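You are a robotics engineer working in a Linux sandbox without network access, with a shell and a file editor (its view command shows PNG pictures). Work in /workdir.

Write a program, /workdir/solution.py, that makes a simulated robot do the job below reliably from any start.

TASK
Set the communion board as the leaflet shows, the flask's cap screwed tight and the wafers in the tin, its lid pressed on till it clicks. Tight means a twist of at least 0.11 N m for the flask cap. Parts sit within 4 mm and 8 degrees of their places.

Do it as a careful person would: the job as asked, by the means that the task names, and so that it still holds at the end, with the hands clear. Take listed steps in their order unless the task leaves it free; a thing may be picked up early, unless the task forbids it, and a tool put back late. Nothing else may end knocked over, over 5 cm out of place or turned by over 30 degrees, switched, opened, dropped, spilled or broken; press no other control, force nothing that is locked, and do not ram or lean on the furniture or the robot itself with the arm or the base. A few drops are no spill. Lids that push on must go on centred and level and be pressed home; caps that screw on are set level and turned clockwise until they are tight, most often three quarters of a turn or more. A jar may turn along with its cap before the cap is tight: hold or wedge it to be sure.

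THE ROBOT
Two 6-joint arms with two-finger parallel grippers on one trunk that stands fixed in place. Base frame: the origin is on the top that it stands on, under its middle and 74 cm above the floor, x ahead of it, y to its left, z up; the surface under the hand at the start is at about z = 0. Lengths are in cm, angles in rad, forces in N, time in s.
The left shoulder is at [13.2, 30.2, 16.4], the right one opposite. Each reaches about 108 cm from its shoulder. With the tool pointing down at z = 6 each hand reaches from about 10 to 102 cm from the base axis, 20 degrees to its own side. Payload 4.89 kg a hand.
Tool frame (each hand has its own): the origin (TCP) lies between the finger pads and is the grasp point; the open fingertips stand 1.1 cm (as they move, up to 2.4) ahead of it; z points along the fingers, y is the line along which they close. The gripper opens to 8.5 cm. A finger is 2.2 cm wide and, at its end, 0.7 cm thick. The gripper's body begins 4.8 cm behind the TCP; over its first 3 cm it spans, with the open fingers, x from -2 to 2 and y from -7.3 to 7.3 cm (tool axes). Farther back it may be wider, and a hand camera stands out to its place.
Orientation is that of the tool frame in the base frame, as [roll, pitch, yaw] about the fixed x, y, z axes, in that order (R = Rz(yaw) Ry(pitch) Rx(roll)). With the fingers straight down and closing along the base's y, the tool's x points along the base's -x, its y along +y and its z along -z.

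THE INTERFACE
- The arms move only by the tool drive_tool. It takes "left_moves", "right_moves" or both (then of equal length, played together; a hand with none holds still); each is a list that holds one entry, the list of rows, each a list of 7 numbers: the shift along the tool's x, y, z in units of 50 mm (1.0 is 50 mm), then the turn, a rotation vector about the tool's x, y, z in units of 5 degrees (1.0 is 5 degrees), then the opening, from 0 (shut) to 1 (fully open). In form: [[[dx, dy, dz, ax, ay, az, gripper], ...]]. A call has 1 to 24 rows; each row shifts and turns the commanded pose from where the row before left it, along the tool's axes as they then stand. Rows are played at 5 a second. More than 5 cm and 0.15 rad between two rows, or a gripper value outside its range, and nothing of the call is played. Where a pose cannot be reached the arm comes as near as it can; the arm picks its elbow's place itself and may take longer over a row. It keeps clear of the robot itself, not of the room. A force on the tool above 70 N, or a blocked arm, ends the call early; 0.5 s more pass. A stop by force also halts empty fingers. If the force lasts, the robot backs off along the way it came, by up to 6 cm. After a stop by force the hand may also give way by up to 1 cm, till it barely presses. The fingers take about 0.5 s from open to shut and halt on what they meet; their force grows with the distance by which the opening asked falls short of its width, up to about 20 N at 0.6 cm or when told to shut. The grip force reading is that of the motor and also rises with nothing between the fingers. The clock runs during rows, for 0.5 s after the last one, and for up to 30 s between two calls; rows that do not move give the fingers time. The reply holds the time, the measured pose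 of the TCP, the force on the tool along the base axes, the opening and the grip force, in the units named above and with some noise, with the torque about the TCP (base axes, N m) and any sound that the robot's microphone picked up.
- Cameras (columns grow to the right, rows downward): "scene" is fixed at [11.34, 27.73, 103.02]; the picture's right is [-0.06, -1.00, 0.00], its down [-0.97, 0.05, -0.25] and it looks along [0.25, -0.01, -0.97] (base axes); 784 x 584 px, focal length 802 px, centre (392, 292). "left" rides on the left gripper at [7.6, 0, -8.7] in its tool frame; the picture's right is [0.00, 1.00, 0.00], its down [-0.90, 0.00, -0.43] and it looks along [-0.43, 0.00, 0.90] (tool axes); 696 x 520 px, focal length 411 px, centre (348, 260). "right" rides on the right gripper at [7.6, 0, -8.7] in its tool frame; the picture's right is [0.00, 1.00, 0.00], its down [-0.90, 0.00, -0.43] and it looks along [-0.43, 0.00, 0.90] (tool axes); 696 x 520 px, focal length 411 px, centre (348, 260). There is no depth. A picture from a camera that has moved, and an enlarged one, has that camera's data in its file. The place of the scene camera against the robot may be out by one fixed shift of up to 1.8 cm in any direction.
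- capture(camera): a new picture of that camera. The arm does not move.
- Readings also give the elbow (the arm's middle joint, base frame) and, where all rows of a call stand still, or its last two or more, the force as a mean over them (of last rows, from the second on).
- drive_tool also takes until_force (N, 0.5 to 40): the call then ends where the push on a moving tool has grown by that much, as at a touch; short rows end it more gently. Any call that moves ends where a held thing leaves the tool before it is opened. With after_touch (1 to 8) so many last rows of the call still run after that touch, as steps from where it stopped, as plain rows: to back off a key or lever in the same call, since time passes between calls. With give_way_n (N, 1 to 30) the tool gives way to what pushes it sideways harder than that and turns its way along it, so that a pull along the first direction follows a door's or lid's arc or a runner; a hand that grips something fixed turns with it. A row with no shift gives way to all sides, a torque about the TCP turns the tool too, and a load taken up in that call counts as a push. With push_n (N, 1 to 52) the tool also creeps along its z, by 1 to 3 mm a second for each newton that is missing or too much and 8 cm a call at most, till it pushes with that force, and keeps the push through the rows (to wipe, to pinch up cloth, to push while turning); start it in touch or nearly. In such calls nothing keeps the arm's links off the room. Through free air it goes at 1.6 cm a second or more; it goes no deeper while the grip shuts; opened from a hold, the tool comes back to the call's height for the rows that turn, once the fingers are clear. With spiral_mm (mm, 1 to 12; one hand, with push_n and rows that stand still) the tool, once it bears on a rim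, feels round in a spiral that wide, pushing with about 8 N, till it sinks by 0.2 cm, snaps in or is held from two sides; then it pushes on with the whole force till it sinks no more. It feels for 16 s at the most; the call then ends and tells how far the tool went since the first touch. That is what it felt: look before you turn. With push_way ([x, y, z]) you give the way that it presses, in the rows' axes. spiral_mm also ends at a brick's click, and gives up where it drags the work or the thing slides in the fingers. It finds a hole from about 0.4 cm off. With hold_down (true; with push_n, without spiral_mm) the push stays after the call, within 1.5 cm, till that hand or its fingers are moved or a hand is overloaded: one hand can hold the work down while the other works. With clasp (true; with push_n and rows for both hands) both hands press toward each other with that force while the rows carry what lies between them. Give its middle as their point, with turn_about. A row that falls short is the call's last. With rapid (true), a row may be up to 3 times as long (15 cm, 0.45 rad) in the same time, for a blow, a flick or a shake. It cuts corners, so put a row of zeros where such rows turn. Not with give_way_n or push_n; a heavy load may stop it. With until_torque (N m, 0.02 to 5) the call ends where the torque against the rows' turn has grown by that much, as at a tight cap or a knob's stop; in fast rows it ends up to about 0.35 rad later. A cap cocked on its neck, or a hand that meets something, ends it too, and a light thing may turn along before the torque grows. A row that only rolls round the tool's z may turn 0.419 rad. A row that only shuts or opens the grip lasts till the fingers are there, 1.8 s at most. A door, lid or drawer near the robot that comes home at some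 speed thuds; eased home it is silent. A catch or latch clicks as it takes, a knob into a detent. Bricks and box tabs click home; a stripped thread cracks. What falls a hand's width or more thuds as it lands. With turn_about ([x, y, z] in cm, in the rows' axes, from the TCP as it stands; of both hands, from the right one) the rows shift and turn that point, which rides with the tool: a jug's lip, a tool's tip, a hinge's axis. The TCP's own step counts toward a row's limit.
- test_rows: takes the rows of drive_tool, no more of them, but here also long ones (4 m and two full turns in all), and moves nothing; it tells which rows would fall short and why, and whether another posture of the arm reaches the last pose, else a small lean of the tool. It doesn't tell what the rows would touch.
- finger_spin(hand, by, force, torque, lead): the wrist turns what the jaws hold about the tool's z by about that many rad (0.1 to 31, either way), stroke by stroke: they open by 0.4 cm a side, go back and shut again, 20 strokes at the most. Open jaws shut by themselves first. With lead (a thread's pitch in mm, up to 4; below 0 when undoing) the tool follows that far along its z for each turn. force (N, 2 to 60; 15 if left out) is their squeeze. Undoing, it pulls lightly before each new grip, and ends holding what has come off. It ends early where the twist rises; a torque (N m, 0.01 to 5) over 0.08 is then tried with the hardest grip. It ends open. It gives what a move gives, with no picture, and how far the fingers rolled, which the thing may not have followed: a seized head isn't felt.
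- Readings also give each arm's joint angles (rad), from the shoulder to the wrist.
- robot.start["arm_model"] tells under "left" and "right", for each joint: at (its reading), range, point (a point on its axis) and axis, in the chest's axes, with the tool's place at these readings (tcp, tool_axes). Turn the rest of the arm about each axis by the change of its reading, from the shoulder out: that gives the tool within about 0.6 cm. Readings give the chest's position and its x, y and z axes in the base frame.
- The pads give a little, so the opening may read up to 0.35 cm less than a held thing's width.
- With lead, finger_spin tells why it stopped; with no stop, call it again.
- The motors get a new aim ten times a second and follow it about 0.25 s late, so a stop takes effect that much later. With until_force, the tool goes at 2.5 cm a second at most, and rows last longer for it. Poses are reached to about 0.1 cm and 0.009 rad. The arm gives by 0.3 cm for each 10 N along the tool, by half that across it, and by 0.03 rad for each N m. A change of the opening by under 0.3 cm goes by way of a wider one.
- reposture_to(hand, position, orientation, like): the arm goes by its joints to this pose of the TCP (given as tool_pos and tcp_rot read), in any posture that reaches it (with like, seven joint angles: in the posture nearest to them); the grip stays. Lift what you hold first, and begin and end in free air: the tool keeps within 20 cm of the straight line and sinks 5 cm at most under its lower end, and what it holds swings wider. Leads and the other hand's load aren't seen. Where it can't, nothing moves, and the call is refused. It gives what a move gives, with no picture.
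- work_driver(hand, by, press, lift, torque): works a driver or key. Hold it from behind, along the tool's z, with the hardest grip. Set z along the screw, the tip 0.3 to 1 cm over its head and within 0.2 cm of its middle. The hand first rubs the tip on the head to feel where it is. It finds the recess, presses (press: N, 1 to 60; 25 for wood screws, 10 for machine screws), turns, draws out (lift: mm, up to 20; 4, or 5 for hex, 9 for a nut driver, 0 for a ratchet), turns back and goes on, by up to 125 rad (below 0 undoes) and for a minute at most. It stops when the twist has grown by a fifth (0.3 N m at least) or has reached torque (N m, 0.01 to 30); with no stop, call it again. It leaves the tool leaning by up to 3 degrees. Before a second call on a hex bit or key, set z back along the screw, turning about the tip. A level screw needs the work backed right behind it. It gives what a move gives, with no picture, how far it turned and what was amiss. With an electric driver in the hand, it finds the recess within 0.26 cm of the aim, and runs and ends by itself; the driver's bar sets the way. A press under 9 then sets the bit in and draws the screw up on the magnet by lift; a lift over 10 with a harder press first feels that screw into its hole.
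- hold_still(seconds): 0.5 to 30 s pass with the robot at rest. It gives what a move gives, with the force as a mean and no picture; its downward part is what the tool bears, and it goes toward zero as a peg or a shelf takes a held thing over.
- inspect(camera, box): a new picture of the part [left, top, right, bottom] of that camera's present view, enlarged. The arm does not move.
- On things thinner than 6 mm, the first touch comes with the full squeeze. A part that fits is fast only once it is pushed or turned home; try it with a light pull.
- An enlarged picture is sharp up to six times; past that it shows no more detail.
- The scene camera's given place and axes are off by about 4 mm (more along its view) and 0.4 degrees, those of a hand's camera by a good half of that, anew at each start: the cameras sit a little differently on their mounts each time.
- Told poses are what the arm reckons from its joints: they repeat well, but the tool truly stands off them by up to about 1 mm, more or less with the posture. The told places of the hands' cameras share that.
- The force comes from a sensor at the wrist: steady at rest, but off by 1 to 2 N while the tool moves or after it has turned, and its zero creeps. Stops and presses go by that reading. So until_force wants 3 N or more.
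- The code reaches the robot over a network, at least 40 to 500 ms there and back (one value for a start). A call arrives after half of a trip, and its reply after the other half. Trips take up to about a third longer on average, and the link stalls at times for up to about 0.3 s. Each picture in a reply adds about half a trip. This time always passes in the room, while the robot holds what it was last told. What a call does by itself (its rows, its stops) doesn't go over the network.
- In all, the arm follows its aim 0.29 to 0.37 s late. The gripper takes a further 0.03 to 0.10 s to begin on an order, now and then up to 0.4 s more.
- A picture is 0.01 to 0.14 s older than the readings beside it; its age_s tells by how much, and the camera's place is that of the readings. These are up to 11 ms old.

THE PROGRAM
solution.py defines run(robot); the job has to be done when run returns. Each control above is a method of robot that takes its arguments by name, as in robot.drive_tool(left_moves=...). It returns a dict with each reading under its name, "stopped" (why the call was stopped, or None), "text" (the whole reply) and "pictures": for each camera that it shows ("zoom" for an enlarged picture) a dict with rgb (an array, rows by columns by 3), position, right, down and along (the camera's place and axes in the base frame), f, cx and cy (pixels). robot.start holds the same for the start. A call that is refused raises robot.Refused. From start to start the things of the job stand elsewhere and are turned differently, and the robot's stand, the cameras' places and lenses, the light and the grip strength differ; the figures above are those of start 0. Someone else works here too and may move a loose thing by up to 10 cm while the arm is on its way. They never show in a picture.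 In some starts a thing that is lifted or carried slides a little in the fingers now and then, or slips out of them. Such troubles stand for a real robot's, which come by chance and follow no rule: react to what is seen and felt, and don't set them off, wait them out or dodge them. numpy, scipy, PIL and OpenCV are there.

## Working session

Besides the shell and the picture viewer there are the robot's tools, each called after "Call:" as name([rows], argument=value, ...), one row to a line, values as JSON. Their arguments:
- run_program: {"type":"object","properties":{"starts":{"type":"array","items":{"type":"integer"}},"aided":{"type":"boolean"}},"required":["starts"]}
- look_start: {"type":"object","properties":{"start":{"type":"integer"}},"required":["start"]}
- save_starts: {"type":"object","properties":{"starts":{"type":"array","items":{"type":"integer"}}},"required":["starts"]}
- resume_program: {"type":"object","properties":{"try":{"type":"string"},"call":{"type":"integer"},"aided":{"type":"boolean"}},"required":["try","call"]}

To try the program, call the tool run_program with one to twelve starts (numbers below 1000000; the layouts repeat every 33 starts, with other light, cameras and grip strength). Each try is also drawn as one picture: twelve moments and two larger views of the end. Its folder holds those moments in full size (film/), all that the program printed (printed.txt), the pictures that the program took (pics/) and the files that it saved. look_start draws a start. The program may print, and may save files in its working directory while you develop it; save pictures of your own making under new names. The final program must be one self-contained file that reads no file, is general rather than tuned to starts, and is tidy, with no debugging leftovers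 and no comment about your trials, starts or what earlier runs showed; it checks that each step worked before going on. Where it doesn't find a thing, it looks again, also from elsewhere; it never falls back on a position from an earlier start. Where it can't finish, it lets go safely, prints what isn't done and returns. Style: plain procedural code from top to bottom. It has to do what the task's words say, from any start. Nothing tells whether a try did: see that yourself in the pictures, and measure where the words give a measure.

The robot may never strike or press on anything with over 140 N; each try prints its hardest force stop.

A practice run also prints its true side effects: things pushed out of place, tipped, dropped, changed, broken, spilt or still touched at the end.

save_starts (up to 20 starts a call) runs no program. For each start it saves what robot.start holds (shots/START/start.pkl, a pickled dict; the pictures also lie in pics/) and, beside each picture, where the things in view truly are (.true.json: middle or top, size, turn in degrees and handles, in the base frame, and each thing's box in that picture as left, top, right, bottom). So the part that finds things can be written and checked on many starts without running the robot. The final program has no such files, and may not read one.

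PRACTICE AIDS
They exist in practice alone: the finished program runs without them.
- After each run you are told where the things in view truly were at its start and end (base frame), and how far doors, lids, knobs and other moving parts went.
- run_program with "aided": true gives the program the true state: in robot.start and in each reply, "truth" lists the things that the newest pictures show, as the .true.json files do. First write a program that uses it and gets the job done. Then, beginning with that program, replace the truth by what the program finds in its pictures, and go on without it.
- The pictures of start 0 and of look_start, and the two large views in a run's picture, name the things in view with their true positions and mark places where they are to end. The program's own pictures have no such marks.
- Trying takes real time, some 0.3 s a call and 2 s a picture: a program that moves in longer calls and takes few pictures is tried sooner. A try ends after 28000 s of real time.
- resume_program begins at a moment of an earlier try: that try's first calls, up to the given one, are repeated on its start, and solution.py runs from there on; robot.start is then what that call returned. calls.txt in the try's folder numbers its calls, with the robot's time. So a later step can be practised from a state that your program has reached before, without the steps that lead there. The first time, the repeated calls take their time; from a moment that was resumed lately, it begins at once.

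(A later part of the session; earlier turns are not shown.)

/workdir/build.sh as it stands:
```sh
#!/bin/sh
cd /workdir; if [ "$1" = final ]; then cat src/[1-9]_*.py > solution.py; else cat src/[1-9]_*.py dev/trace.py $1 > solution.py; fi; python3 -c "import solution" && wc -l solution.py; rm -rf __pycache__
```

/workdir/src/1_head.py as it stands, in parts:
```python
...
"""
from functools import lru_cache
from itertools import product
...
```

```bash
cd /workdir && sed -i 's/^from functools import lru_cache/from contextlib import suppress\nfrom functools import lru_cache/' src/1_head.py && cat > dev/lint.py <<'E'
import ast,builtins,symtable,glob
src=''.join(open(f).read() for f in sorted(glob.glob('/workdir/src/[1-9]_*.py')))
top=symtable.symtable(src,'s','exec'); G={s.get_name() for s in top.get_symbols() if s.is_assigned() or s.is_imported() or s.is_namespace()}
used={s.get_name() for s in top.get_symbols() if s.is_referenced()}
def walk(t):
    inner=set()
    for c in t.get_children(): inner|=walk(c)
    for s in t.get_symbols():
        n=s.get_name()
        if s.is_global() and s.is_referenced():
            used.add(n)
            if n not in G and not hasattr(builtins,n): print('undefined',t.get_name(),n)
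        elif t is not top and s.is_local() and not s.is_referenced() and n not in inner and n[0] not in '_.': print('unused local',t.get_name(),n)
    return inner|{s.get_name() for s in t.get_symbols() if s.is_free()}
walk(top); print('unused:',G-used-{'run'},'lines',src.count('\n'),'long',[i+1 for i,l in enumerate(src.split('\n')) if len(l)>120])
E
echo 'python3 dev/lint.py' >> build.sh; ./build.sh; wc -l src/*
```

```text
1529 solution.py
unused local links_of arm
unused local moves_for opening
unused local box_edges middle
unused local box_edges b
unused local box_edges c
unused local box_edges run
unused local fit others
unused local lambda values
unused local find_board others
unused local find_board x
unused local find_board y
unused local candidates probe
unused local others_than thing
unused local routes lowest
unused local parking_places low
unused local parking_places high
unused local loose_parts kind
unused local missing_kinds have
unused local lambda trial
unused local lambda trial
unused local table_goal tilt
unused: set() lines 1473 long [54, 56, 60, 61, 396, 769, 927, 939, 1093, 1210, 1216]
   92 src/1_head.py
  228 src/2_arm.py
  108 src/3_shapes.py
  233 src/4_see.py
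  279 src/5_plan.py
  187 src/6_stock.py
  346 src/7_job.py
 1473 total
```

Call:
run_program(starts=[0], aided=true)

```text
start 0: the program ran to its end; ended at 658 s after 352 calls; force stops 0; side effects: none; picture: runs/015_start0/film.png
truly, at the start (base frame, cm): communion board middle [30.6, 14.3, 1.2], turned -90.0 degrees; communion cup middle [40.6, 32.3, 1.9], turned 28.0 degrees; communion cup middle [43.1, 15.0, 1.9], turned 11.0 degrees; communion cup middle [43.1, 25.2, 1.9], turned 177.0 degrees; communion cup middle [48.5, 9.3, 1.9], turned -108.0 degrees; juice flask middle [18.3, 16.6, 3.9], turned 123.0 degrees; wafer pack middle [48.6, 23.7, 1.7], turned 170.0 degrees; footed plate middle [39.6, 53.4, 1.7], turned 134.0 degrees; brass cross middle [42.5, 45.8, 5.3], turned 171.0 degrees; flask cap middle [40.4, 39.2, 0.8], turned -156.0 degrees; tin lid middle [30.7, 36.4, 0.9], turned 15.0 degrees; ink cartridge middle [41.5, -7.2, 5.0], turned -90.0 degrees; ink cartridge middle [41.5, -12.8, 5.0], turned -90.0 degrees; cartridge block middle [41.5, -10.0, 1.4], turned -90.0 degrees; marker leaflet middle [61.9, -18.0, 13.3], turned -90.0 degrees; communion leaflet middle [61.9, 25.5, 13.3], turned -90.0 degrees
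truly, at the end (base frame, cm): 
Setback: there is no room to turn the cap.
Setback: the left hand has no clear way to [41. 50. 64.].
Setback: the left hand has no clear way to [41. 50. 64.].
Setback: the left hand has no clear way to [41. 50. 64.].
Setback: the left hand has no clear way to [41. 50. 64.].
Setback: the left hand has no clear way to [41. 50. 64.].
Setback: the cup is not where it was.
Setback: the lid is not where it was.
Not done: cap.
```

```bash
cd /workdir && sed -i "/unused local/d" dev/lint.py && cut -c1-200 runs/015_start0/log.txt | grep -v "see \(cup\|wafers\|lid\|cross\|plate\|cap\|tin\).*[0-9] $" | head -120
```

```text
[0 0] == survey
[34 57] calib right [-0.05  0.01 -0.31] [-0.06 -0.04 -0.11] [30.63 14.24 -0.01  4.72 -0.  ]
[34 57]    cand flask 0.00 0.50/9.8(18,17)
[34 57]    cand cap 0.00 0.76/5.0(40,39) 0.60/0.6(0,64) 0.50/0.6(1,73)
[34 57]    cand tin 0.00 0.65/3.7(10,24) 0.38/3.1(39,54) 0.28/1.6(54,7)
[34 57]    cand wafers 0.00 0.77/5.7(49,24)
[34 57]    cand lid 0.00 0.81/5.6(31,36) 0.12/0.5(-1,63)
[34 57]    cand plate 0.00 0.68/3.0(40,53) 0.33/3.5(10,25) 0.25/4.7(30,-4)
[34 57]    cand cross 0.00 0.59/3.3(43,46)
[34 57]    cand cup 0.00 0.63/6.1(43,15) 0.62/7.7(43,25) 0.58/5.0(49,9) 0.52/6.2(41,32) 0.38/4.1(11,24) 0.29/3.7(29,-5)
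[34 57] stock 12.9s 10 views lid[30.67 36.28 -0.    0.04  0.  ] wafers[48.61 23.66  0.    0.05 -0.  ] cap[40.49 39.12 -0.    0.01 -0.  ] plate[39.66 53.39  0.   -0.03 -0.  ] tin[ 9.77 24.48  0.    0. 
[34 57] == do_step ('flask', (-9.2, 3.0), 0.8, 2.4)
[34 57] plan 0.3s flask[18.32 16.54 -0.    0.05  0.  ] right cost 1.6 pick [18.32 16.54  4.71  5.29  0.  ] park 1.50 
[40 79]   see cup [-0.02 -0.02 -0.   -0.  ] 0.14/0.9 NO
[40 79]   see cup [-0.09 -0.24  0.   -0.  ] 0.00/0.0 NO
[40 79]   see flask [ 0.09 -0.01 -0.    0.01] 0.50/2.2 
[42 81]     r {'until_force': 6} [18.44, 16.53, 4.76] F [-0.5, -0.5, 0.3] Tz 0.0 g 5.21   
[51 99]   hold flask [ 0.06 -0.03 -0.57  0.    0.  ] 0.46 gap 3.48
[51 99]   see board [0.   0.04 0.02 0.  ] 0.67/0.3 
[55 104]   hold flask [-0.01 -0.03 -0.    0.   -0.  ] 0.43 gap 3.48
[55 104]   see board [-0.01 -0.02 -0.01 -0.  ] 0.68/0.3 
[58 109]   landing [33.5  23.44  6.08  1.05 -0.  ]
[59 109]     r {'until_force': 4} [33.52, 23.49, 5.99] F [-0.2, -0.3, -0.2] Tz 0.0 g 3.48   
[62 117]   see flask [-0.    0.03  0.   -0.01] 0.46/1.5 
[62 117] == do_step ('cap', (-9.2, 3.0), 7.4, 8.6)
[62 117] plan 0.1s cap[40.49 39.12 -0.    0.01 -0.  ] right cost 1.0 pick [40.49 39.12  2.69  1.05  0.  ] park 1.50 
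[67 123]     r {'until_force': 6} [40.52, 39.18, 2.67] F [-0.3, -0.1, 0.4] Tz 0.02 g 4.32   
[72 133]   hold cap [ 0.35 -0.01 -0.43 -0.   -0.04] 0.77 gap 2.69
[72 133]   see board [ 0.04  0.02 -0.01  0.  ] 0.71/0.4 
[76 137]   hold cap [-0.01 -0.   -0.    0.   -0.  ] 0.76 gap 2.69
[76 137]   see board [-0.01 -0.   -0.    0.  ] 0.69/0.4 
[79 142]   landing [33.49 23.3  11.12  1.05  0.04]
[80 142]     r {'until_force': 4} [33.45, 23.36, 11.27] F [0.0, -0.1, 0.3] Tz -0.02 g 2.69 stopped in row 9 (right hand): touch; the commanded pose now lies on the row's line, as far along as the tool
[81 145]     r {'push_n': 7} [33.46, 23.37, 11.15] F [-1.2, -0.2, 6.0] Tz 0.01 g 2.69   
[82 146]     r {'push_n': 7} [33.55, 23.51, 11.15] F [1.7, 4.8, 7.7] Tz 0.1 g 2.69   
[89 162]     r {'push_n': 7} [33.52, 23.39, 10.37] F [0.8, 0.6, 1.2] Tz -0.03 g 0.0   
[90 164]     r {'push_n': 7} [33.55, 23.41, 8.33] F [-0.4, 0.1, 0.0] Tz 0.06 g 0.0   
[97 181]     r {'push_n': 7} [33.42, 23.45, 10.11] F [0.0, -0.4, 1.0] Tz -0.02 g 0.0   
[98 183]     r {'push_n': 7} [33.57, 23.58, 6.17] F [-0.4, 0.1, -0.3] Tz 0.05 g 0.0   
[105 200]     r {'push_n': 7} [33.44, 23.42, 9.92] F [0.4, -0.3, 0.5] Tz -0.05 g 0.0   
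[106 201]     r {'push_n': 7} [33.55, 23.52, 3.57] F [-0.4, 0.0, -1.0] Tz 0.07 g 0.0   
[107 213] !! SETBACK there is no room to turn the cap
[120 238]    cand cap 0.00 0.66/1.0(32,29) 0.32/0.8(30,38) 0.31/0.8(32,37)
[120 238]    cand cap 1.57 0.50/1.0(32,29) 0.33/0.9(29,37) 0.31/0.9(32,36)
[120 238]    cand cap 3.14 0.66/1.0(32,29) 0.32/0.8(30,38) 0.31/0.8(32,37)
[120 238] stock 0.8s 2 views cap[32.08 28.95  1.6  -0.    3.14] missing []
[120 238] plan 0.6s cross[42.57 45.73 -0.    3.02 -0.  ] left cost 5.3 pick [42.57 45.73  8.25  6.16  0.  ] park 1.18 ASIDE
[120 238]   route right [ 6.08 -6.37 64.    1.18  0.  ] None 0.0s
[120 238]   route left [40.81 49.58 64.    0.6   0.  ] None 0.0s
[120 238] !! SETBACK the left hand has no clear way to [41. 50. 64.]
[120 238] plan 0.6s cross[42.57 45.73 -0.    3.02 -0.  ] left cost 5.3 pick [42.57 45.73  8.25  6.16  0.  ] park 1.18 ASIDE
[120 238]   route right [ 6.08 -6.37 64.    1.18  0.  ] None 0.0s
[120 238]   route left [40.81 49.58 64.    0.6   0.  ] None 0.0s
[120 238] !! SETBACK the left hand has no clear way to [41. 50. 64.]
[120 238] plan 0.7s cross[42.57 45.73 -0.    3.02 -0.  ] left cost 5.3 pick [42.57 45.73  8.25  6.16  0.  ] park 1.18 ASIDE
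[120 238]   route right [ 6.08 -6.37 64.    1.18  0.  ] None 0.0s
[120 238]   route left [40.81 49.58 64.    0.6   0.  ] None 0.0s
[120 238] !! SETBACK the left hand has no clear way to [41. 50. 64.]
[120 238] plan 0.7s cross[42.57 45.73 -0.    3.02 -0.  ] left cost 5.3 pick [42.57 45.73  8.25  6.16  0.  ] park 1.18 ASIDE
[120 238]   route right [ 6.08 -6.37 64.    1.18  0.  ] None 0.0s
[120 238]   route left [40.81 49.58 64.    0.6   0.  ] None 0.0s
[120 238] !! SETBACK the left hand has no clear way to [41. 50. 64.]
[120 238] plan 0.7s cross[42.57 45.73 -0.    3.02 -0.  ] left cost 5.3 pick [42.57 45.73  8.25  6.16  0.  ] park 1.18 ASIDE
[120 238]   route right [ 6.08 -6.37 64.    1.18  0.  ] None 0.0s
[120 238]   route left [40.81 49.58 64.    0.6   0.  ] None 0.0s
[120 238] !! SETBACK the left hand has no clear way to [41. 50. 64.]
[120 238] == do_step ('tin', (8.8, 3.0), 0.8, 2.4)
[120 238] plan 0.2s tin[ 9.77 24.48  0.    0.   -0.  ] right cost 3.1 pick [ 9.77 24.48  3.38  1.83  0.  ] park 1.50 
[125 251]     r {'until_force': 6} [9.81, 24.45, 3.35] F [-0.3, -0.1, 0.4] Tz -0.01 g 6.72   
[134 270]   hold tin [-0.19  0.01 -0.1   0.   -0.03] 0.66 gap 4.99
[134 270]   see board [-0.03  0.12  0.    0.  ] 0.70/0.6 
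[137 274]   landing [33.8   5.36  4.7  -1.04  0.03]
[138 274]     r {'until_force': 4} [33.79, 5.36, 4.57] F [-0.1, -0.2, -0.5] Tz 0.0 g 4.99   
[141 282] == do_step ('wafers', (8.8, 3.0), 1.25, 3.8)
[141 282] plan 0.2s wafers[48.61 23.66  0.    0.05 -0.  ] right cost 3.2 pick [48.61 23.66  4.59  0.05  0.  ] park 1.50 
[144 287]   see cup [ 0.06  0.02  0.   -0.  ] 0.08/1.8 NO
[144 287] !! SETBACK the cup is not where it was
[147 292]    cand cup 0.00 0.78/3.7(43,25) 0.75/3.0(41,33) 0.73/2.2(43,15) 0.18/0.6(40,54) 0.17/2.5(54,27) 0.17/0.8(40,52)
[147 292] stock 0.4s 2 views cup[41.07 33.09  0.   -0.01 -0.  ] missing []
[147 292] plan 0.2s wafers[48.65 23.63  0.    0.05 -0.  ] right cost 3.4 pick [48.65 23.63  4.59  0.05  0.  ] park 1.50 
[152 300]     r {'until_force': 6} [48.64, 23.56, 4.6] F [-0.2, 0.1, 0.1] Tz 0.0 g 4.92   
[160 313]   hold wafers [-0.02 -0.   -0.   -0.    0.  ] 0.66 gap 3.36
[160 313]   see board [ 0.02 -0.02  0.01 -0.  ] 0.72/0.5 
[163 318]   landing [33.7   5.57  6.33 -1.04 -0.  ]
[164 318]     r {'until_force': 4} [33.74, 5.68, 6.12] F [-0.4, 0.0, 0.7] Tz 0.02 g 3.36   
[167 327] == do_step ('lid', (8.8, 3.0), 3.3, 3.8)
[167 327] plan 0.3s lid[30.67 36.28 -0.    0.04  0.  ] right cost 2.4 pick [30.67 36.28  2.34  5.8   0.  ] park 2.55 
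[173 337]   see lid [-0.04  0.18 -0.   -0.  ] 0.40/2.2 NO
[173 337]   see cup [ 0.01 -0.02 -0.    0.  ] 0.23/1.1 NO
[173 337] !! SETBACK the lid is not where it was
[176 343]    cand lid 0.00 0.79/3.7(31,37)
[176 343] stock 0.3s 2 views lid[30.61 36.76 -0.    0.06 -0.  ] missing []
[176 343] plan 0.1s lid[30.61 36.76 -0.    0.06 -0.  ] right cost 2.1 pick [30.61 36.76  2.34  2.15  0.  ] park 2.55 
[181 350]     r {'until_force': 6} [30.59, 36.8, 2.3] F [0.1, -0.1, -0.7] Tz 0.0 g 6.89   
[188 367]   hold lid [ 0.02 -0.    0.   -0.    0.  ] 0.78 gap 5.28
[188 367]   see board [-0.02  0.01 -0.    0.  ] 0.67/0.5 
[191 372]   landing [33.66  5.61  5.64 -1.04 -0.  ]
[192 372]     r {'until_force': 4} [33.59, 5.59, 5.66] F [-0.7, 0.4, 0.6] Tz -0.01 g 5.28 stopped in row 8 (right hand): touch; the commanded pose now lies on the row's line, as far along as the tool 
[193 375]     r {'push_n': 8} [33.63, 5.61, 5.57] F [-1.1, -0.8, 7.2] Tz 0.0 g 5.23   
[194 376]     r {} [33.64, 5.62, 5.59] F [-0.4, 0.0, -0.6] Tz 0.0 g 6.17  snap 
[200 386]     r {'until_force': 4} [33.66, 5.64, 7.49] F [-0.1, 0.0, 0.6] Tz 0.02 g 2.47 stopped in row 11 (right hand): touch; the commanded pose now lies on the row's line, as far along as the tool 
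[201 389]     r {'push_n': 25} [33.74, 5.72, 7.4] F [-2.1, -1.7, 24.0] Tz 0.02 g 2.57   
[202 391]     r {} [33.7, 5.56, 7.73] F [0.3, 0.2, -0.7] Tz 0.0 g 2.47 stopped in row 5 (right hand): the held thing left the tool; the commanded pose is now the measured one  
[205 396] == do_step ('plate', (1.6, 3.0), 0.8, 2.4)
[205 396] plan 0.4s plate[39.66 53.39  0.   -0.03 -0.  ] left cost 4.9 pick [39.66 53.39  3.72  1.02  0.  ] park 0.80 
[220 428] calib left [-0.16  0.09  0.35] [ 0.05 -0.3  -0.1 ] [30.75 14.52  0.    4.72 -0.  ]
[220 428] plan 0.2s plate[39.66 53.39  0.   -0.03 -0.  ] left cost 2.5 pick [39.66 53.39  3.72  4.95  0.  ] park 0.79 
[225 436]     l {'until_force': 6} [39.72, 53.52, 3.75] F [-0.4, 0.5, -0.9] Tz -0.01 g 7.44   
[233 451]   hold plate [ 0.16  0.   -0.92 -0.   -0.02] 0.68 gap 5.69
[233 451]   see board [ 0.    0.02  0.03 -0.  ] 0.72/0.6 
[237 456]   hold plate [ 0.01 -0.01  0.    0.   -0.  ] 0.65 gap 5.69
[237 456]   see board [-0.01 -0.   -0.   -0.  ] 0.66/0.7 
[238 458]   landing [33.76 13.01  5.48 -1.56  0.02]
[239 458]     l {'until_force': 4} [33.77, 12.98, 6.72] F [0.5, -0.6, 0.3] Tz -0.02 g 5.69 stopped in row 7 (left hand): touch; the commanded pose now lies on the row's line, as far along as the tool 
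[245 467]   hold plate [0.01 0.01 0.   0.   0.  ] 0.65 gap 5.69
[245 467]   see board [-0.01 -0.01 -0.   -0.  ] 0.72/0.8 
[248 471]   landing [33.74 13.01  5.47 -1.57  0.02]
[249 471]     l {'until_force': 4} [33.71, 12.96, 6.71] F [-0.1, 1.3, 1.2] Tz -0.02 g 5.69 stopped in row 7 (left hand): touch; the commanded pose now lies on the row's line, as far along as the tool 
[250 474]     l {'push_n': 5, 'spiral_mm': 3} [33.66, 12.73, 5.25] F [-0.7, 1.5, 1.4] Tz -0.02 g 5.69 stopped in row 8 (left hand): it sank and bears again, or is held from two sides; the commanded po
[253 484] == do_step ('cross', (-4.2, 3.0), 0.8, 2.4)
```

View /workdir/runs/015_start0/film.png

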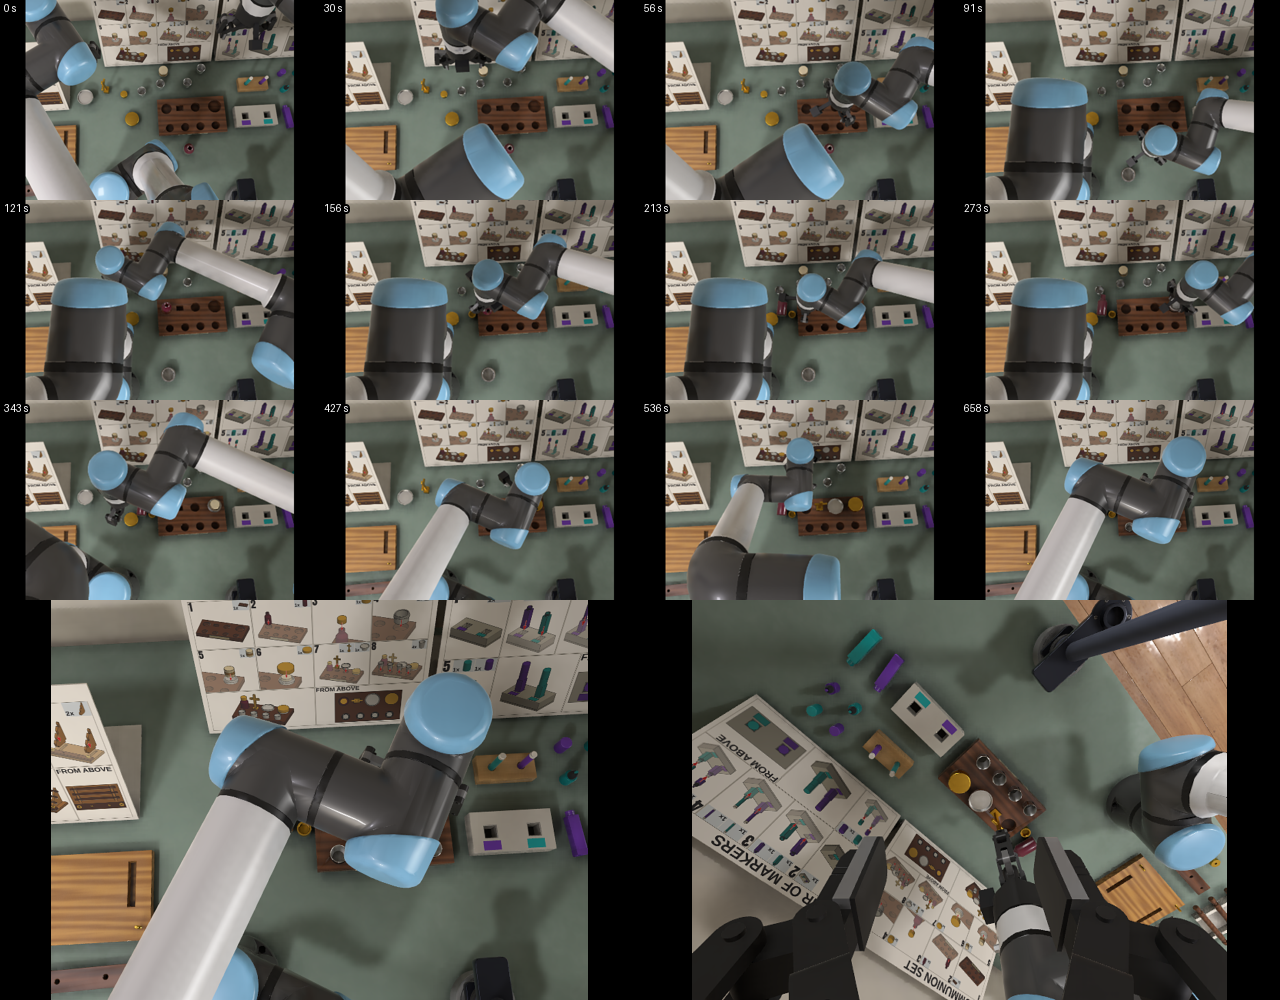

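```bash
cd /workdir && cat build.sh && wc -l src/*.py && cat src/1_head.py src/2_arm.py src/3_shapes.py
```

```text
#!/bin/sh
cd /workdir; if [ "$1" = final ]; then cat src/[1-9]_*.py > solution.py; else cat src/[1-9]_*.py dev/trace.py $1 > solution.py; fi; python3 -c "import solution" && wc -l solution.py; rm -rf __pycache__
python3 dev/lint.py
   92 src/1_head.py
  228 src/2_arm.py
  108 src/3_shapes.py
  233 src/4_see.py
  279 src/5_plan.py
  187 src/6_stock.py
  346 src/7_job.py
 1473 total
"""Set the communion board in the leaflet's order: flask, cap, tin, wafers, lid, cross, plate, cups.

Lengths are in cm and angles in rad.  A pose is [x, y, z, yaw, tilt]: the frame is turned by yaw
about the vertical and then leans by tilt about its own y axis, so that y stays level.  A part's
frame sits under its foot with z along its axis.  A hand's frame sits at the TCP with z pointing
back up the fingers and y along the line on which they close.  All that is known about the work
cell is kept in one dict, `cell`.
"""
from contextlib import suppress
from functools import lru_cache
from itertools import product

import cv2
import numpy as np
from scipy import ndimage
from scipy.spatial.transform import Rotation

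# ---------------------------------------------------------------- the robot

SIDE = {"left": 1, "right": -1}
OTHER = {"left": "right", "right": "left"}
UP = np.array([0.0, 0.0, 1.0])
TOOL_TO_HAND = np.diag([-1.0, 1.0, -1.0])
UPPER_ARM, FOREARM, WRIST_OFFSET, WRIST_LINK, TOOL_LENGTH = 42.5, 39.2, 13.4, 10.0, 24.2
WIDE_OPEN = 8.5
ROLL_LIMIT = 2.95
SELF_MARGIN = 3.0
WORK_AREA = (np.array([-10.0, -22.0]), np.array([72.0, 80.0]))
CLUTTER_TOP = 28
# The trunk as capsules: one end, other end, radius.
TRUNK = [((0, 0, 0), (0, 0, 12), 3.5), ((-8, 0, 16), (3, 0, 16), 1.5), ((0, 0, 17), (-16, 0, 70), 1.5),
         ((-18, 0, 72), (-10, 0, 76), 8.0)]

# Hand poses from which the camera looks the table over; then further ones, with the hand and the other arm's heading.
OVERVIEW = [(50, 0, 32, 1.57, 0), (30, -4, 32, 1.57, 0), (16, 8, 32, 1.57, 0), (28, 20, 32, 1.57, 0),
            (30, 33, 31, 2.0, -0.15), (40, 30, 31, 3.14, 0), (48, 26, 31, 1.57, -0.15)]
LOOKOUTS = [("right", (28, 26, 31, 1.9, 0), 2.6), ("right", (30, 35, 31, 2.3, -0.15), 2.6),
            ("right", (16, 18, 31, 1.57, 0), 2.6), ("left", (36, 52, 32, 0, 0), 0), ("left", (54, 50, 32, 0, 0), 0),
            ("left", (36, 46, 32, -2.2, 0), 0), ("left", (38, 34, 32, -2.6, 0), 0), ("left", (30, 58, 32, -1.6, 0), 0),
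            ("right", (28, 26, 31, 1.9, 0), -0.6), ("right", (30, 35, 31, 2.3, -0.15), -0.6),
            ("right", (22, 14, 31, 3.14, 0), 2.6), ("right", (36, -8, 32, -1.57, 0), 2.6)]

# ---------------------------------------------------------------- the kit

BOARD_TOP, RECESS_FLOOR, CHAMFER = 2.4, 0.8, 0.12
# Round recesses in the board's frame: u, v, radius at the top.  The cross has a square one: u, v, half sizes.
CUP_PLACES = [(-8.4, -4.2), (-2.8, -4.2), (2.8, -4.2), (8.4, -4.2)]
ROUND_RECESSES = [(-9.2, 3.0, 1.97), (1.6, 3.0, 1.77), (8.8, 3.0, 2.47)] + [(u, v, 1.52) for u, v in CUP_PLACES]
SQUARE_RECESS = (-4.2, 3.0, 1.36, 1.05)

# cones: bottom, top, radius at each.  boxes: bottom, top, half sizes.  rings: lines on the surface, radius and height.
KIT = {
    "board": {"colour": "wood", "match": 0.5, "boxes": [(0, BOARD_TOP, 12.5, 6.75)]},
    "flask": {"colour": "red", "match": 0.3, "cones": [(0, 5.0, 1.8, 1.8), (5.0, 6.5, 1.8, 0.95), (6.5, 7.8, 0.95, 0.95)]},
    "cap": {"colour": "gold", "match": 0.6, "cones": [(0, 1.6, 1.35, 1.35)]},
    "tin": {"colour": "silver", "match": 0.45, "cones": [(0, 2.0, 2.3, 2.3), (2.0, 2.5, 2.55, 2.55), (2.5, 3.0, 2.3, 2.3)],
            "rings": [(2.0, 3.0)]},
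    "wafers": {"colour": "cream", "match": 0.4, "cones": [(0, 3.3, 1.7, 1.7)]},
    "lid": {"colour": "gold", "match": 0.5, "cones": [(0, 1.8, 2.63, 2.63)]},
    "plate": {"colour": "silver", "match": 0.55, "cones": [(0, 2.4, 1.6, 1.6), (2.4, 3.3, 2.9, 2.9)], "rings": [(2.7, 3.3)]},
    "cross": {"colour": "gold", "match": 0.4, "boxes": [(0, 2.0, 1.2, 0.9), (7.2, 8.2, 2.2, 0.3), (2.0, 10.5, 0.5, 0.3)]},
    "cup": {"colour": "silver", "match": 0.33, "cones": [(0, 3.8, 1.2, 1.6)], "rings": [(1.5, 3.8)]},
}
# How each part is gripped: its width there, the height of the contact, and how far behind the fingertips that may lie.
GRIP = {"flask": (3.55, 4.2, 1.8), "cap": (2.69, 1.4, 1.1), "tin": (5.11, 2.3, 1.2), "wafers": (3.36, 3.1, 1.3),
        "lid": (5.23, 1.6, 1.3), "plate": (5.8, 3.1, 1.3), "cross": (0.6, 7.7, 1.9), "cup": (3.17, 3.75, 1.5)}
GRIP_ROOM, RELEASE_ROOM, LONGEST_FALL = 1.6, 0.9, 0.5
DETOUR = 6.0
# The leaflet's steps: the part, its place on the board, the height of its foot there and of the rim it goes past.
STEPS = [("flask", (-9.2, 3.0), RECESS_FLOOR, BOARD_TOP), ("cap", (-9.2, 3.0), 7.4, 8.6),
         ("tin", (8.8, 3.0), RECESS_FLOOR, BOARD_TOP), ("wafers", (8.8, 3.0), 1.25, 3.8), ("lid", (8.8, 3.0), 3.3, 3.8),
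         ("plate", (1.6, 3.0), RECESS_FLOOR, BOARD_TOP), ("cross", (-4.2, 3.0), RECESS_FLOOR, BOARD_TOP),
         *[("cup", place, RECESS_FLOOR, BOARD_TOP) for place in CUP_PLACES]]
COVERS = ("cap", "lid")
THREAD_LENGTH, THREAD_PITCH, TIGHT = 0.6, 0.25, 0.14
# The tilts at which each part can come to rest after a fall.
FALLEN = {"flask": [1.571], "cap": [1.571, np.pi], "tin": [1.45, np.pi], "wafers": [1.571], "lid": [1.571, np.pi],
          "plate": [1.075, np.pi], "cross": [1.64], "cup": [1.466, np.pi]}

# Each colour is a stretch in (log red/green, log blue/green), taken against the table top's, and a width.
COLOURS = {
    "table": ((-0.06, 0.09), (0.035, -0.06), 0.04),
    "silver": ((0.03, 0.16), (0.13, 0.0), 0.06),
    "cream": ((0.16, -0.08), (0.21, -0.17), 0.045),
    "wood": ((0.33, 0.02), (0.6, -0.32), 0.1),
    "red": ((0.28, 0.07), (1.3, 0.45), 0.13),
    "gold": ((0.12, -0.3), (0.5, -1.8), 0.15),
}


class Setback(Exception):
    """A step did not work out; it may be tried again."""


# ---------------------------------------------------------------- geometry

def wrap(angle):
    return (angle + np.pi) % (2 * np.pi) - np.pi


def axes_of(pose):
    """The rotation matrix of a pose, or of each of many."""
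    pose = np.asarray(pose, float)
    c, s, ct, st = np.cos(pose[..., 3]), np.sin(pose[..., 3]), np.cos(pose[..., 4]), np.sin(pose[..., 4])
    columns = [[c * ct, s * ct, -st], [-s, c, 0 * c], [c * st, s * st, ct]]
    return np.stack([np.stack(column, -1) for column in columns], -1)


def placed(pose, points):
    """Points of a frame in base coordinates, for one pose or for many."""
    pose = np.asarray(pose, float)
    return np.asarray(points, float) @ np.swapaxes(axes_of(pose), -1, -2) + pose[..., None, :3]


def raised(pose, by):
    return np.asarray(pose, float) + [0, 0, by, 0, 0]


def beads(start, end, radius, count):
    """A capsule as a row of balls [x, y, z, radius]."""
    centres = np.linspace(*np.broadcast_arrays(start, end), count, axis=-2)
    return np.concatenate([centres, np.full(centres.shape[:-1] + (1,), radius)], -1)


def ball_gap(one, two):
    """The least distance between two sets of balls."""
    apart = np.linalg.norm(one[..., :, None, :3] - two[..., None, :, :3], axis=-1)
    return (apart - one[..., :, None, 3] - two[..., None, :, 3]).min(axis=(-1, -2))


# ---------------------------------------------------------------- model of the arms

def tip_ahead(gap):
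    """How far the fingertips stand ahead of the TCP; they swing forward as they close."""
    return 2.45 - 5.715 * (1 - np.sqrt(1 - (gap / 11.43 - 0.087) ** 2))


def hand_balls(gap):
    """The gripper and its camera as balls in the hand's frame."""
    tip, half = -tip_ahead(gap), gap / 2
    links = [(0.75, half + 0.32, tip + along, 0.4) for along in (0.37, 1.3, 2.3, 3.3)]
    links += [(0.0, half + 0.32, tip + 0.37, 0.4), (0.5, half + 0.7, tip + 2.3, 0.7),
              (0.7, half + 1.3, tip + 4.0, 0.8), (0.7, half + 2.4, tip + 5.2, 0.8),
              (0.7, 4.0 + 0.3 * gap, 5.0 + 0.2 * gap, 0.9), (0.7, 5.5 + 0.1 * gap, 7.3 + 0.2 * gap, 0.9),
              (1.2, half + 1.0, tip + 4.9, 0.8), (1.2, half / 2 + 1.3, tip + 7.2, 0.8)]
    fingers = [(a * x, b * y, z, r) for x, y, z, r in links for a in (-1, 1) for b in (-1, 1)]
    body = [(0, -1.5, 6.8, 2.0), (0, 1.5, 6.8, 2.0), (0, 0, 10.8, 4.0), (0, 0, 14.0, 4.0),
            (-8.0, 0, 9.7, 2.1), (-5.0, 0, 10.6, 1.4)]
    return np.array(fingers + body)


def carried(poses, balls):
    """Balls of a frame in base coordinates, for each pose."""
    centres = placed(poses, balls[:, :3])
    return np.concatenate([centres, np.broadcast_to(balls[:, 3:], centres.shape[:-1] + (1,))], -1)


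def posture(cell, hand, poses):
    """Solve the arm, elbow up, for many poses: its main angles and its links as balls."""
    side, base = SIDE[hand], cell["base"][hand]
    axes = axes_of(poses)
    back = axes[:, :, 2]
    wrist = poses[:, :3] + TOOL_LENGTH * back
    span = np.hypot(*(wrist - base)[:, :2].T)
    heading = np.arctan2(wrist[:, 1] - base[1], wrist[:, 0] - base[0])
    heading = wrap(heading + side * np.arcsin(WRIST_OFFSET / np.maximum(span, WRIST_OFFSET)))
    ahead = np.stack([np.cos(heading), np.sin(heading), 0 * heading], -1)
    aside = side * np.cross(ahead, UP)
    link = side * np.cross(back, aside)
    bend = np.linalg.norm(link, axis=1)
    link /= np.maximum(bend, 1e-6)[:, None]
    knuckle = wrist - WRIST_LINK * link
    out, high = ((knuckle - base) * ahead).sum(1), knuckle[:, 2] - base[2]
    fold = np.arccos(np.clip((out ** 2 + high ** 2 - UPPER_ARM ** 2 - FOREARM ** 2) / (2 * UPPER_ARM * FOREARM), -1, 1))
    lift = np.arctan2(out, high) - np.arctan2(FOREARM * np.sin(fold), UPPER_ARM + FOREARM * np.cos(fold))
    roll = np.arctan2((np.cross(link, axes[:, :, 0]) * back).sum(1), (link * axes[:, :, 0]).sum(1))
    elbow = base + UPPER_ARM * (np.sin(lift)[:, None] * ahead + np.cos(lift)[:, None] * UP)
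    foot = base + 0 * ahead
    return {
        "ok": (span > WRIST_OFFSET + 4) & (fold > 0.3) & (fold < 2.76) & (bend > 0.35) & (abs(roll) < ROLL_LIMIT),
        "heading": heading, "roll": roll,
        "column": np.concatenate([beads(foot - 15 * UP, foot - 11 * UP, 7.0, 2),
                                  beads(foot - 7 * UP, foot + 2 * UP, 6.0, 3)], 1),
        "shoulder": beads(base + 3.8 * aside, base + 15.8 * aside, 6.0, 5),
        "upper": np.concatenate([beads(base + 13.8 * aside, elbow + 13.8 * aside, 5.0, 9),
                                 beads(elbow + 2.7 * aside, elbow + 14.7 * aside, 5.5, 3)], 1),
        "fore": beads(elbow + 0.7 * aside, knuckle - 12.7 * aside, 3.8, 9),
        "wrist": np.concatenate([beads(knuckle - 14.7 * aside, knuckle - 4 * aside, 4.0, 4),
                                 beads(knuckle - link, wrist + link, 4.0, 4),
                                 beads(wrist + 2 * back, wrist - 7 * back, 4.0, 3)], 1),
    }


def links_of(arm, *names):
    return np.concatenate([arm[name] for name in names], 1)


def unwound(cell, hand, poses):
    """The same poses, each yaw taken on the turn that lies within the wrist's travel."""
    poses = np.array(poses, float, ndmin=2)
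    arm = posture(cell, hand, poses)
    middle = arm["heading"] + arm["roll"]
    poses[:, 3] = middle + wrap(poses[:, 3] - middle)
    return poses


def self_clearance(cell, hand, poses, gap, other_pose):
    """For each pose, how far the arm keeps from the rest of the robot; negative if out of reach."""
    arm = posture(cell, hand, poses)
    gripper = carried(poses, hand_balls(gap))
    other = posture(cell, OTHER[hand], other_pose[None])
    fixed = np.concatenate([links_of(other, "column", "shoulder", "upper", "fore", "wrist")[0],
                            carried(other_pose, np.array([[0, 0, 3, 6.0], [-2, 0, 10, 8.0]])),
                            *[beads(a, b, r, int(np.linalg.norm(np.subtract(a, b)) / 4) + 2) for a, b, r in TRUNK]])
    outer = np.concatenate([arm["wrist"], gripper], 1)
    room = np.minimum.reduce([ball_gap(outer, links_of(arm, "column", "shoulder", "upper")),
                              ball_gap(gripper, arm["fore"]),
                              ball_gap(np.concatenate([outer, links_of(arm, "upper", "fore")], 1), fixed)])
    return np.where(arm["ok"], room, -9.0)


def park_pose(cell, hand, heading):
    """The hand held high above everything, the arm facing this way."""
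    pose = [*cell["base"][hand][:2], 0, heading, 0]
    return np.array([*placed(pose, [[33, -SIDE[hand] * WRIST_OFFSET, 64]])[0], heading, 0])


# ---------------------------------------------------------------- driving the arms

def hand_frame(cell, hand):
    reading = cell["reading"]
    axes = Rotation.from_euler("xyz", reading[hand + "_tcp_rot"]).as_matrix() @ TOOL_TO_HAND
    return np.array(reading[hand + "_tool_pos"], float), axes


def hand_pose(cell, hand):
    position, axes = hand_frame(cell, hand)
    yaw, tilt = np.arctan2(-axes[0, 1], axes[1, 1]), np.arctan2(-axes[2, 0], axes[2, 2])
    joints = cell["reading"][hand + "_joint angles"]
    middle = SIDE[hand] * (joints[-1] - joints[0])
    return np.array([*position, middle + wrap(yaw - middle), tilt])


def heading_of(cell, hand):
    return -SIDE[hand] * cell["reading"][hand + "_joint angles"][0]


def finger_gap(cell, hand):
    return cell["reading"][hand + "_finger_gap"]


def steps_to(start, goal, step=4.0, turn=0.135):
    """Evenly spaced poses from start (left out) to goal."""
    change = np.asarray(goal, float) - start
    count = int(np.ceil(max(np.linalg.norm(change[:3]) / step, np.linalg.norm(change[3:]) / turn, 1)))
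    return list(np.linspace(start, goal, count + 1)[1:])


def rows_through(cell, hand, poses):
    """Rows that take the hand from where it is measured to be through these poses."""
    position, axes = hand_frame(cell, hand)
    axes, rows = axes @ TOOL_TO_HAND, []
    for pose in poses:
        goal = axes_of(pose) @ TOOL_TO_HAND
        shift, turn = axes.T @ (pose[:3] - position), Rotation.from_matrix(axes.T @ goal).as_rotvec(degrees=True)
        rows.append([*shift / 5, *turn / 5])
        position, axes = pose[:3], goal
    return rows


def moves_for(cell, hand, rows):
    opening = min(1.0, cell["gap"][hand] / WIDE_OPEN)
    return {hand + "_moves": [[[float(value) for value in (*row, opening)] for row in rows]]}


def play(cell, hand, rows=(), rest=0, **options):
    """Play rows and then some that stand still.  Returns why the motion was stopped, or None."""
    rows = list(rows) + [[0] * 6] * rest
    for first in range(0, len(rows), 24):
        try:
            reply = cell["robot"].drive_tool(**moves_for(cell, hand, rows[first:first + 24]), **options)
        except cell["robot"].Refused as refusal:
            raise Setback(f"a move was refused ({refusal})") from None
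        cell["reading"] = reply
        cell["heard"] += str(reply.get("heard") or "")
        if reply["stopped"]:
            return reply["stopped"]
        if "out of reach" in reply["text"]:
            raise Setback(f"the {hand} arm fell short of a pose")
    return None


def move(cell, hand, goal, step=4.0, rest=1, **options):
    """Go straight to a pose."""
    return play(cell, hand, rows_through(cell, hand, steps_to(hand_pose(cell, hand), goal, step)), rest, **options)


def move_exactly(cell, hand, goal):
    """Go straight to a pose nearby and take out what the joints' slack leaves over."""
    for _ in range(3):
        position, axes = hand_frame(cell, hand)
        if np.linalg.norm(position - goal[:3]) < 0.035 and np.abs(axes - axes_of(goal)).max() < 0.004:
            return
        if move(cell, hand, goal, step=2.0):
            raise Setback("a short move was stopped")


def set_gap(cell, hand, gap):
    cell["gap"][hand] = min(gap, WIDE_OPEN)
    play(cell, hand, rest=3)


def robot_agrees(cell, hand, poses):
    """Ask the robot whether it can go through these poses."""
    picks = np.unique(np.linspace(len(poses) - 1, 0, 24).round().astype(int))
    rows = rows_through(cell, hand, [poses[index] for index in picks])
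    try:
        return "fall short" not in cell["robot"].test_rows(**moves_for(cell, hand, rows))["text"]
    except cell["robot"].Refused:
        return False


# ---------------------------------------------------------------- shapes of the kit

def blocks_of(kind):
    return KIT[kind].get("cones") or KIT[kind]["boxes"]


def is_round(kind):
    return "cones" in KIT[kind]


def height_of(kind):
    return max(block[1] for block in blocks_of(kind))


def radius_of(kind):
    return max(max(block[2:]) for block in blocks_of(kind))


def middle_of(kind, pose):
    return placed(pose, [[0, 0, height_of(kind) / 2]])[..., 0, :]


def distance_to(kind, pose, points):
    """How far points lie outside a thing, taken as solid; negative inside."""
    x, y, z = np.moveaxis((points - pose[:3]) @ axes_of(pose), -1, 0)
    nearest = np.inf
    for bottom, top, one, two in blocks_of(kind):
        beyond = [np.maximum(bottom - z, z - top)]
        if is_round(kind):
            beyond.append(np.hypot(x, y) - np.interp(z, [bottom, top], [one, two]))
        else:
            beyond += [abs(x) - one, abs(y) - two]
        outside = np.sqrt(sum(np.maximum(part, 0) ** 2 for part in beyond))
        nearest = np.minimum(nearest, outside + np.minimum(np.max(beyond, 0), 0))
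    return nearest


def edge_rows(points, along, one, two, sharp=1.0):
    """Edge samples as rows: point, direction, the normals of the faces that meet there, and whether it is a crease."""
    rows = np.concatenate(np.broadcast_arrays(points, along, one, two), -1).reshape(-1, 12)
    return np.column_stack([rows, np.full(len(rows), sharp)])


def spokes(count=36, turn=0.0):
    angles = (np.arange(count) + turn) * 2 * np.pi / count
    return np.stack([np.cos(angles), np.sin(angles), 0 * angles], -1)


def box_edges(middle, half):
    rows = []
    for a, b, c in (np.roll(np.eye(3), turn, 0) for turn in range(3)):
        run = np.linspace(-1, 1, int(np.clip(half @ a * 6, 2, 40)) + 2)[1:-1, None] * a
        rows += [edge_rows(middle + (run + p * b + q * c) * half, a, p * b, q * c) for p in (-1, 1) for q in (-1, 1)]
    return np.concatenate(rows)


@lru_cache(None)
def edges_of(kind):
    """Every line of a thing that can show in a picture."""
    out, around, rows = spokes(), spokes(turn=9), []
    for bottom, top, one, two in blocks_of(kind):
        if not is_round(kind):
            rows.append(box_edges((bottom + top) / 2 * UP, np.array([one, two, (top - bottom) / 2])))
            continue
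        low, high, slope = one * out + bottom * UP, two * out + top * UP, (one - two) / (top - bottom) * UP
        side = np.linspace(low, high, int((top - bottom) / 0.35) + 2)[1:-1]
        rows += [edge_rows(low, around, out + slope, -UP), edge_rows(high, around, out + slope, UP),
                 edge_rows(side, high - low, spokes(turn=-0.5) + slope, spokes(turn=0.5) + slope, 0.0)]
    rows += [edge_rows(radius * out + z * UP, around, UP, UP) for radius, z in KIT[kind].get("rings", [])]
    if kind == "board":
        for down in (0, CHAMFER):
            rows += [edge_rows((radius - down) * out + [u, v, BOARD_TOP - down], around, UP, UP)
                     for u, v, radius in ROUND_RECESSES]
            square = box_edges([*SQUARE_RECESS[:2], BOARD_TOP - down], np.append(np.subtract(SQUARE_RECESS[2:], down), 0))
            rows.append(square[square[:, 8] + square[:, 11] > 0])
    return np.concatenate(rows)


@lru_cache(None)
def core_of(kind):
    """Points spread through a thing."""
    radius = radius_of(kind)
    points = np.random.default_rng(0).uniform([-radius, -radius, 0], [radius, radius, height_of(kind)], (4000, 3))
    return points[distance_to(kind, np.zeros(5), points) < -0.15][:48]


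def resting(kind, x, y, support=0.0, yaw=0.0, tilt=0.0):
    """The pose of a part that rests on a level surface with its middle over this point."""
    pose = np.array([0, 0, 0, yaw, tilt], float)
    pose[:3] = *([x, y] - middle_of(kind, pose)[:2]), support - placed(pose, edges_of(kind)[:, :3])[:, 2].min()
    return pose


def top_of(kind, pose):
    return placed(pose, edges_of(kind)[:, :3])[:, 2].max()


def part_at(hand_poses, hold):
    """Where a held part is, given its pose in the hand's frame."""
    return np.concatenate([placed(hand_poses, hold[None, :3])[..., 0, :], hand_poses[..., 3:] + hold[3:]], -1)


def hand_for(part_poses, hold):
    """Where the hand must be for its part to be at these poses."""
    poses = part_poses - hold * [0, 0, 0, 1, 1]
    return poses + part_poses - part_at(poses, hold)
```

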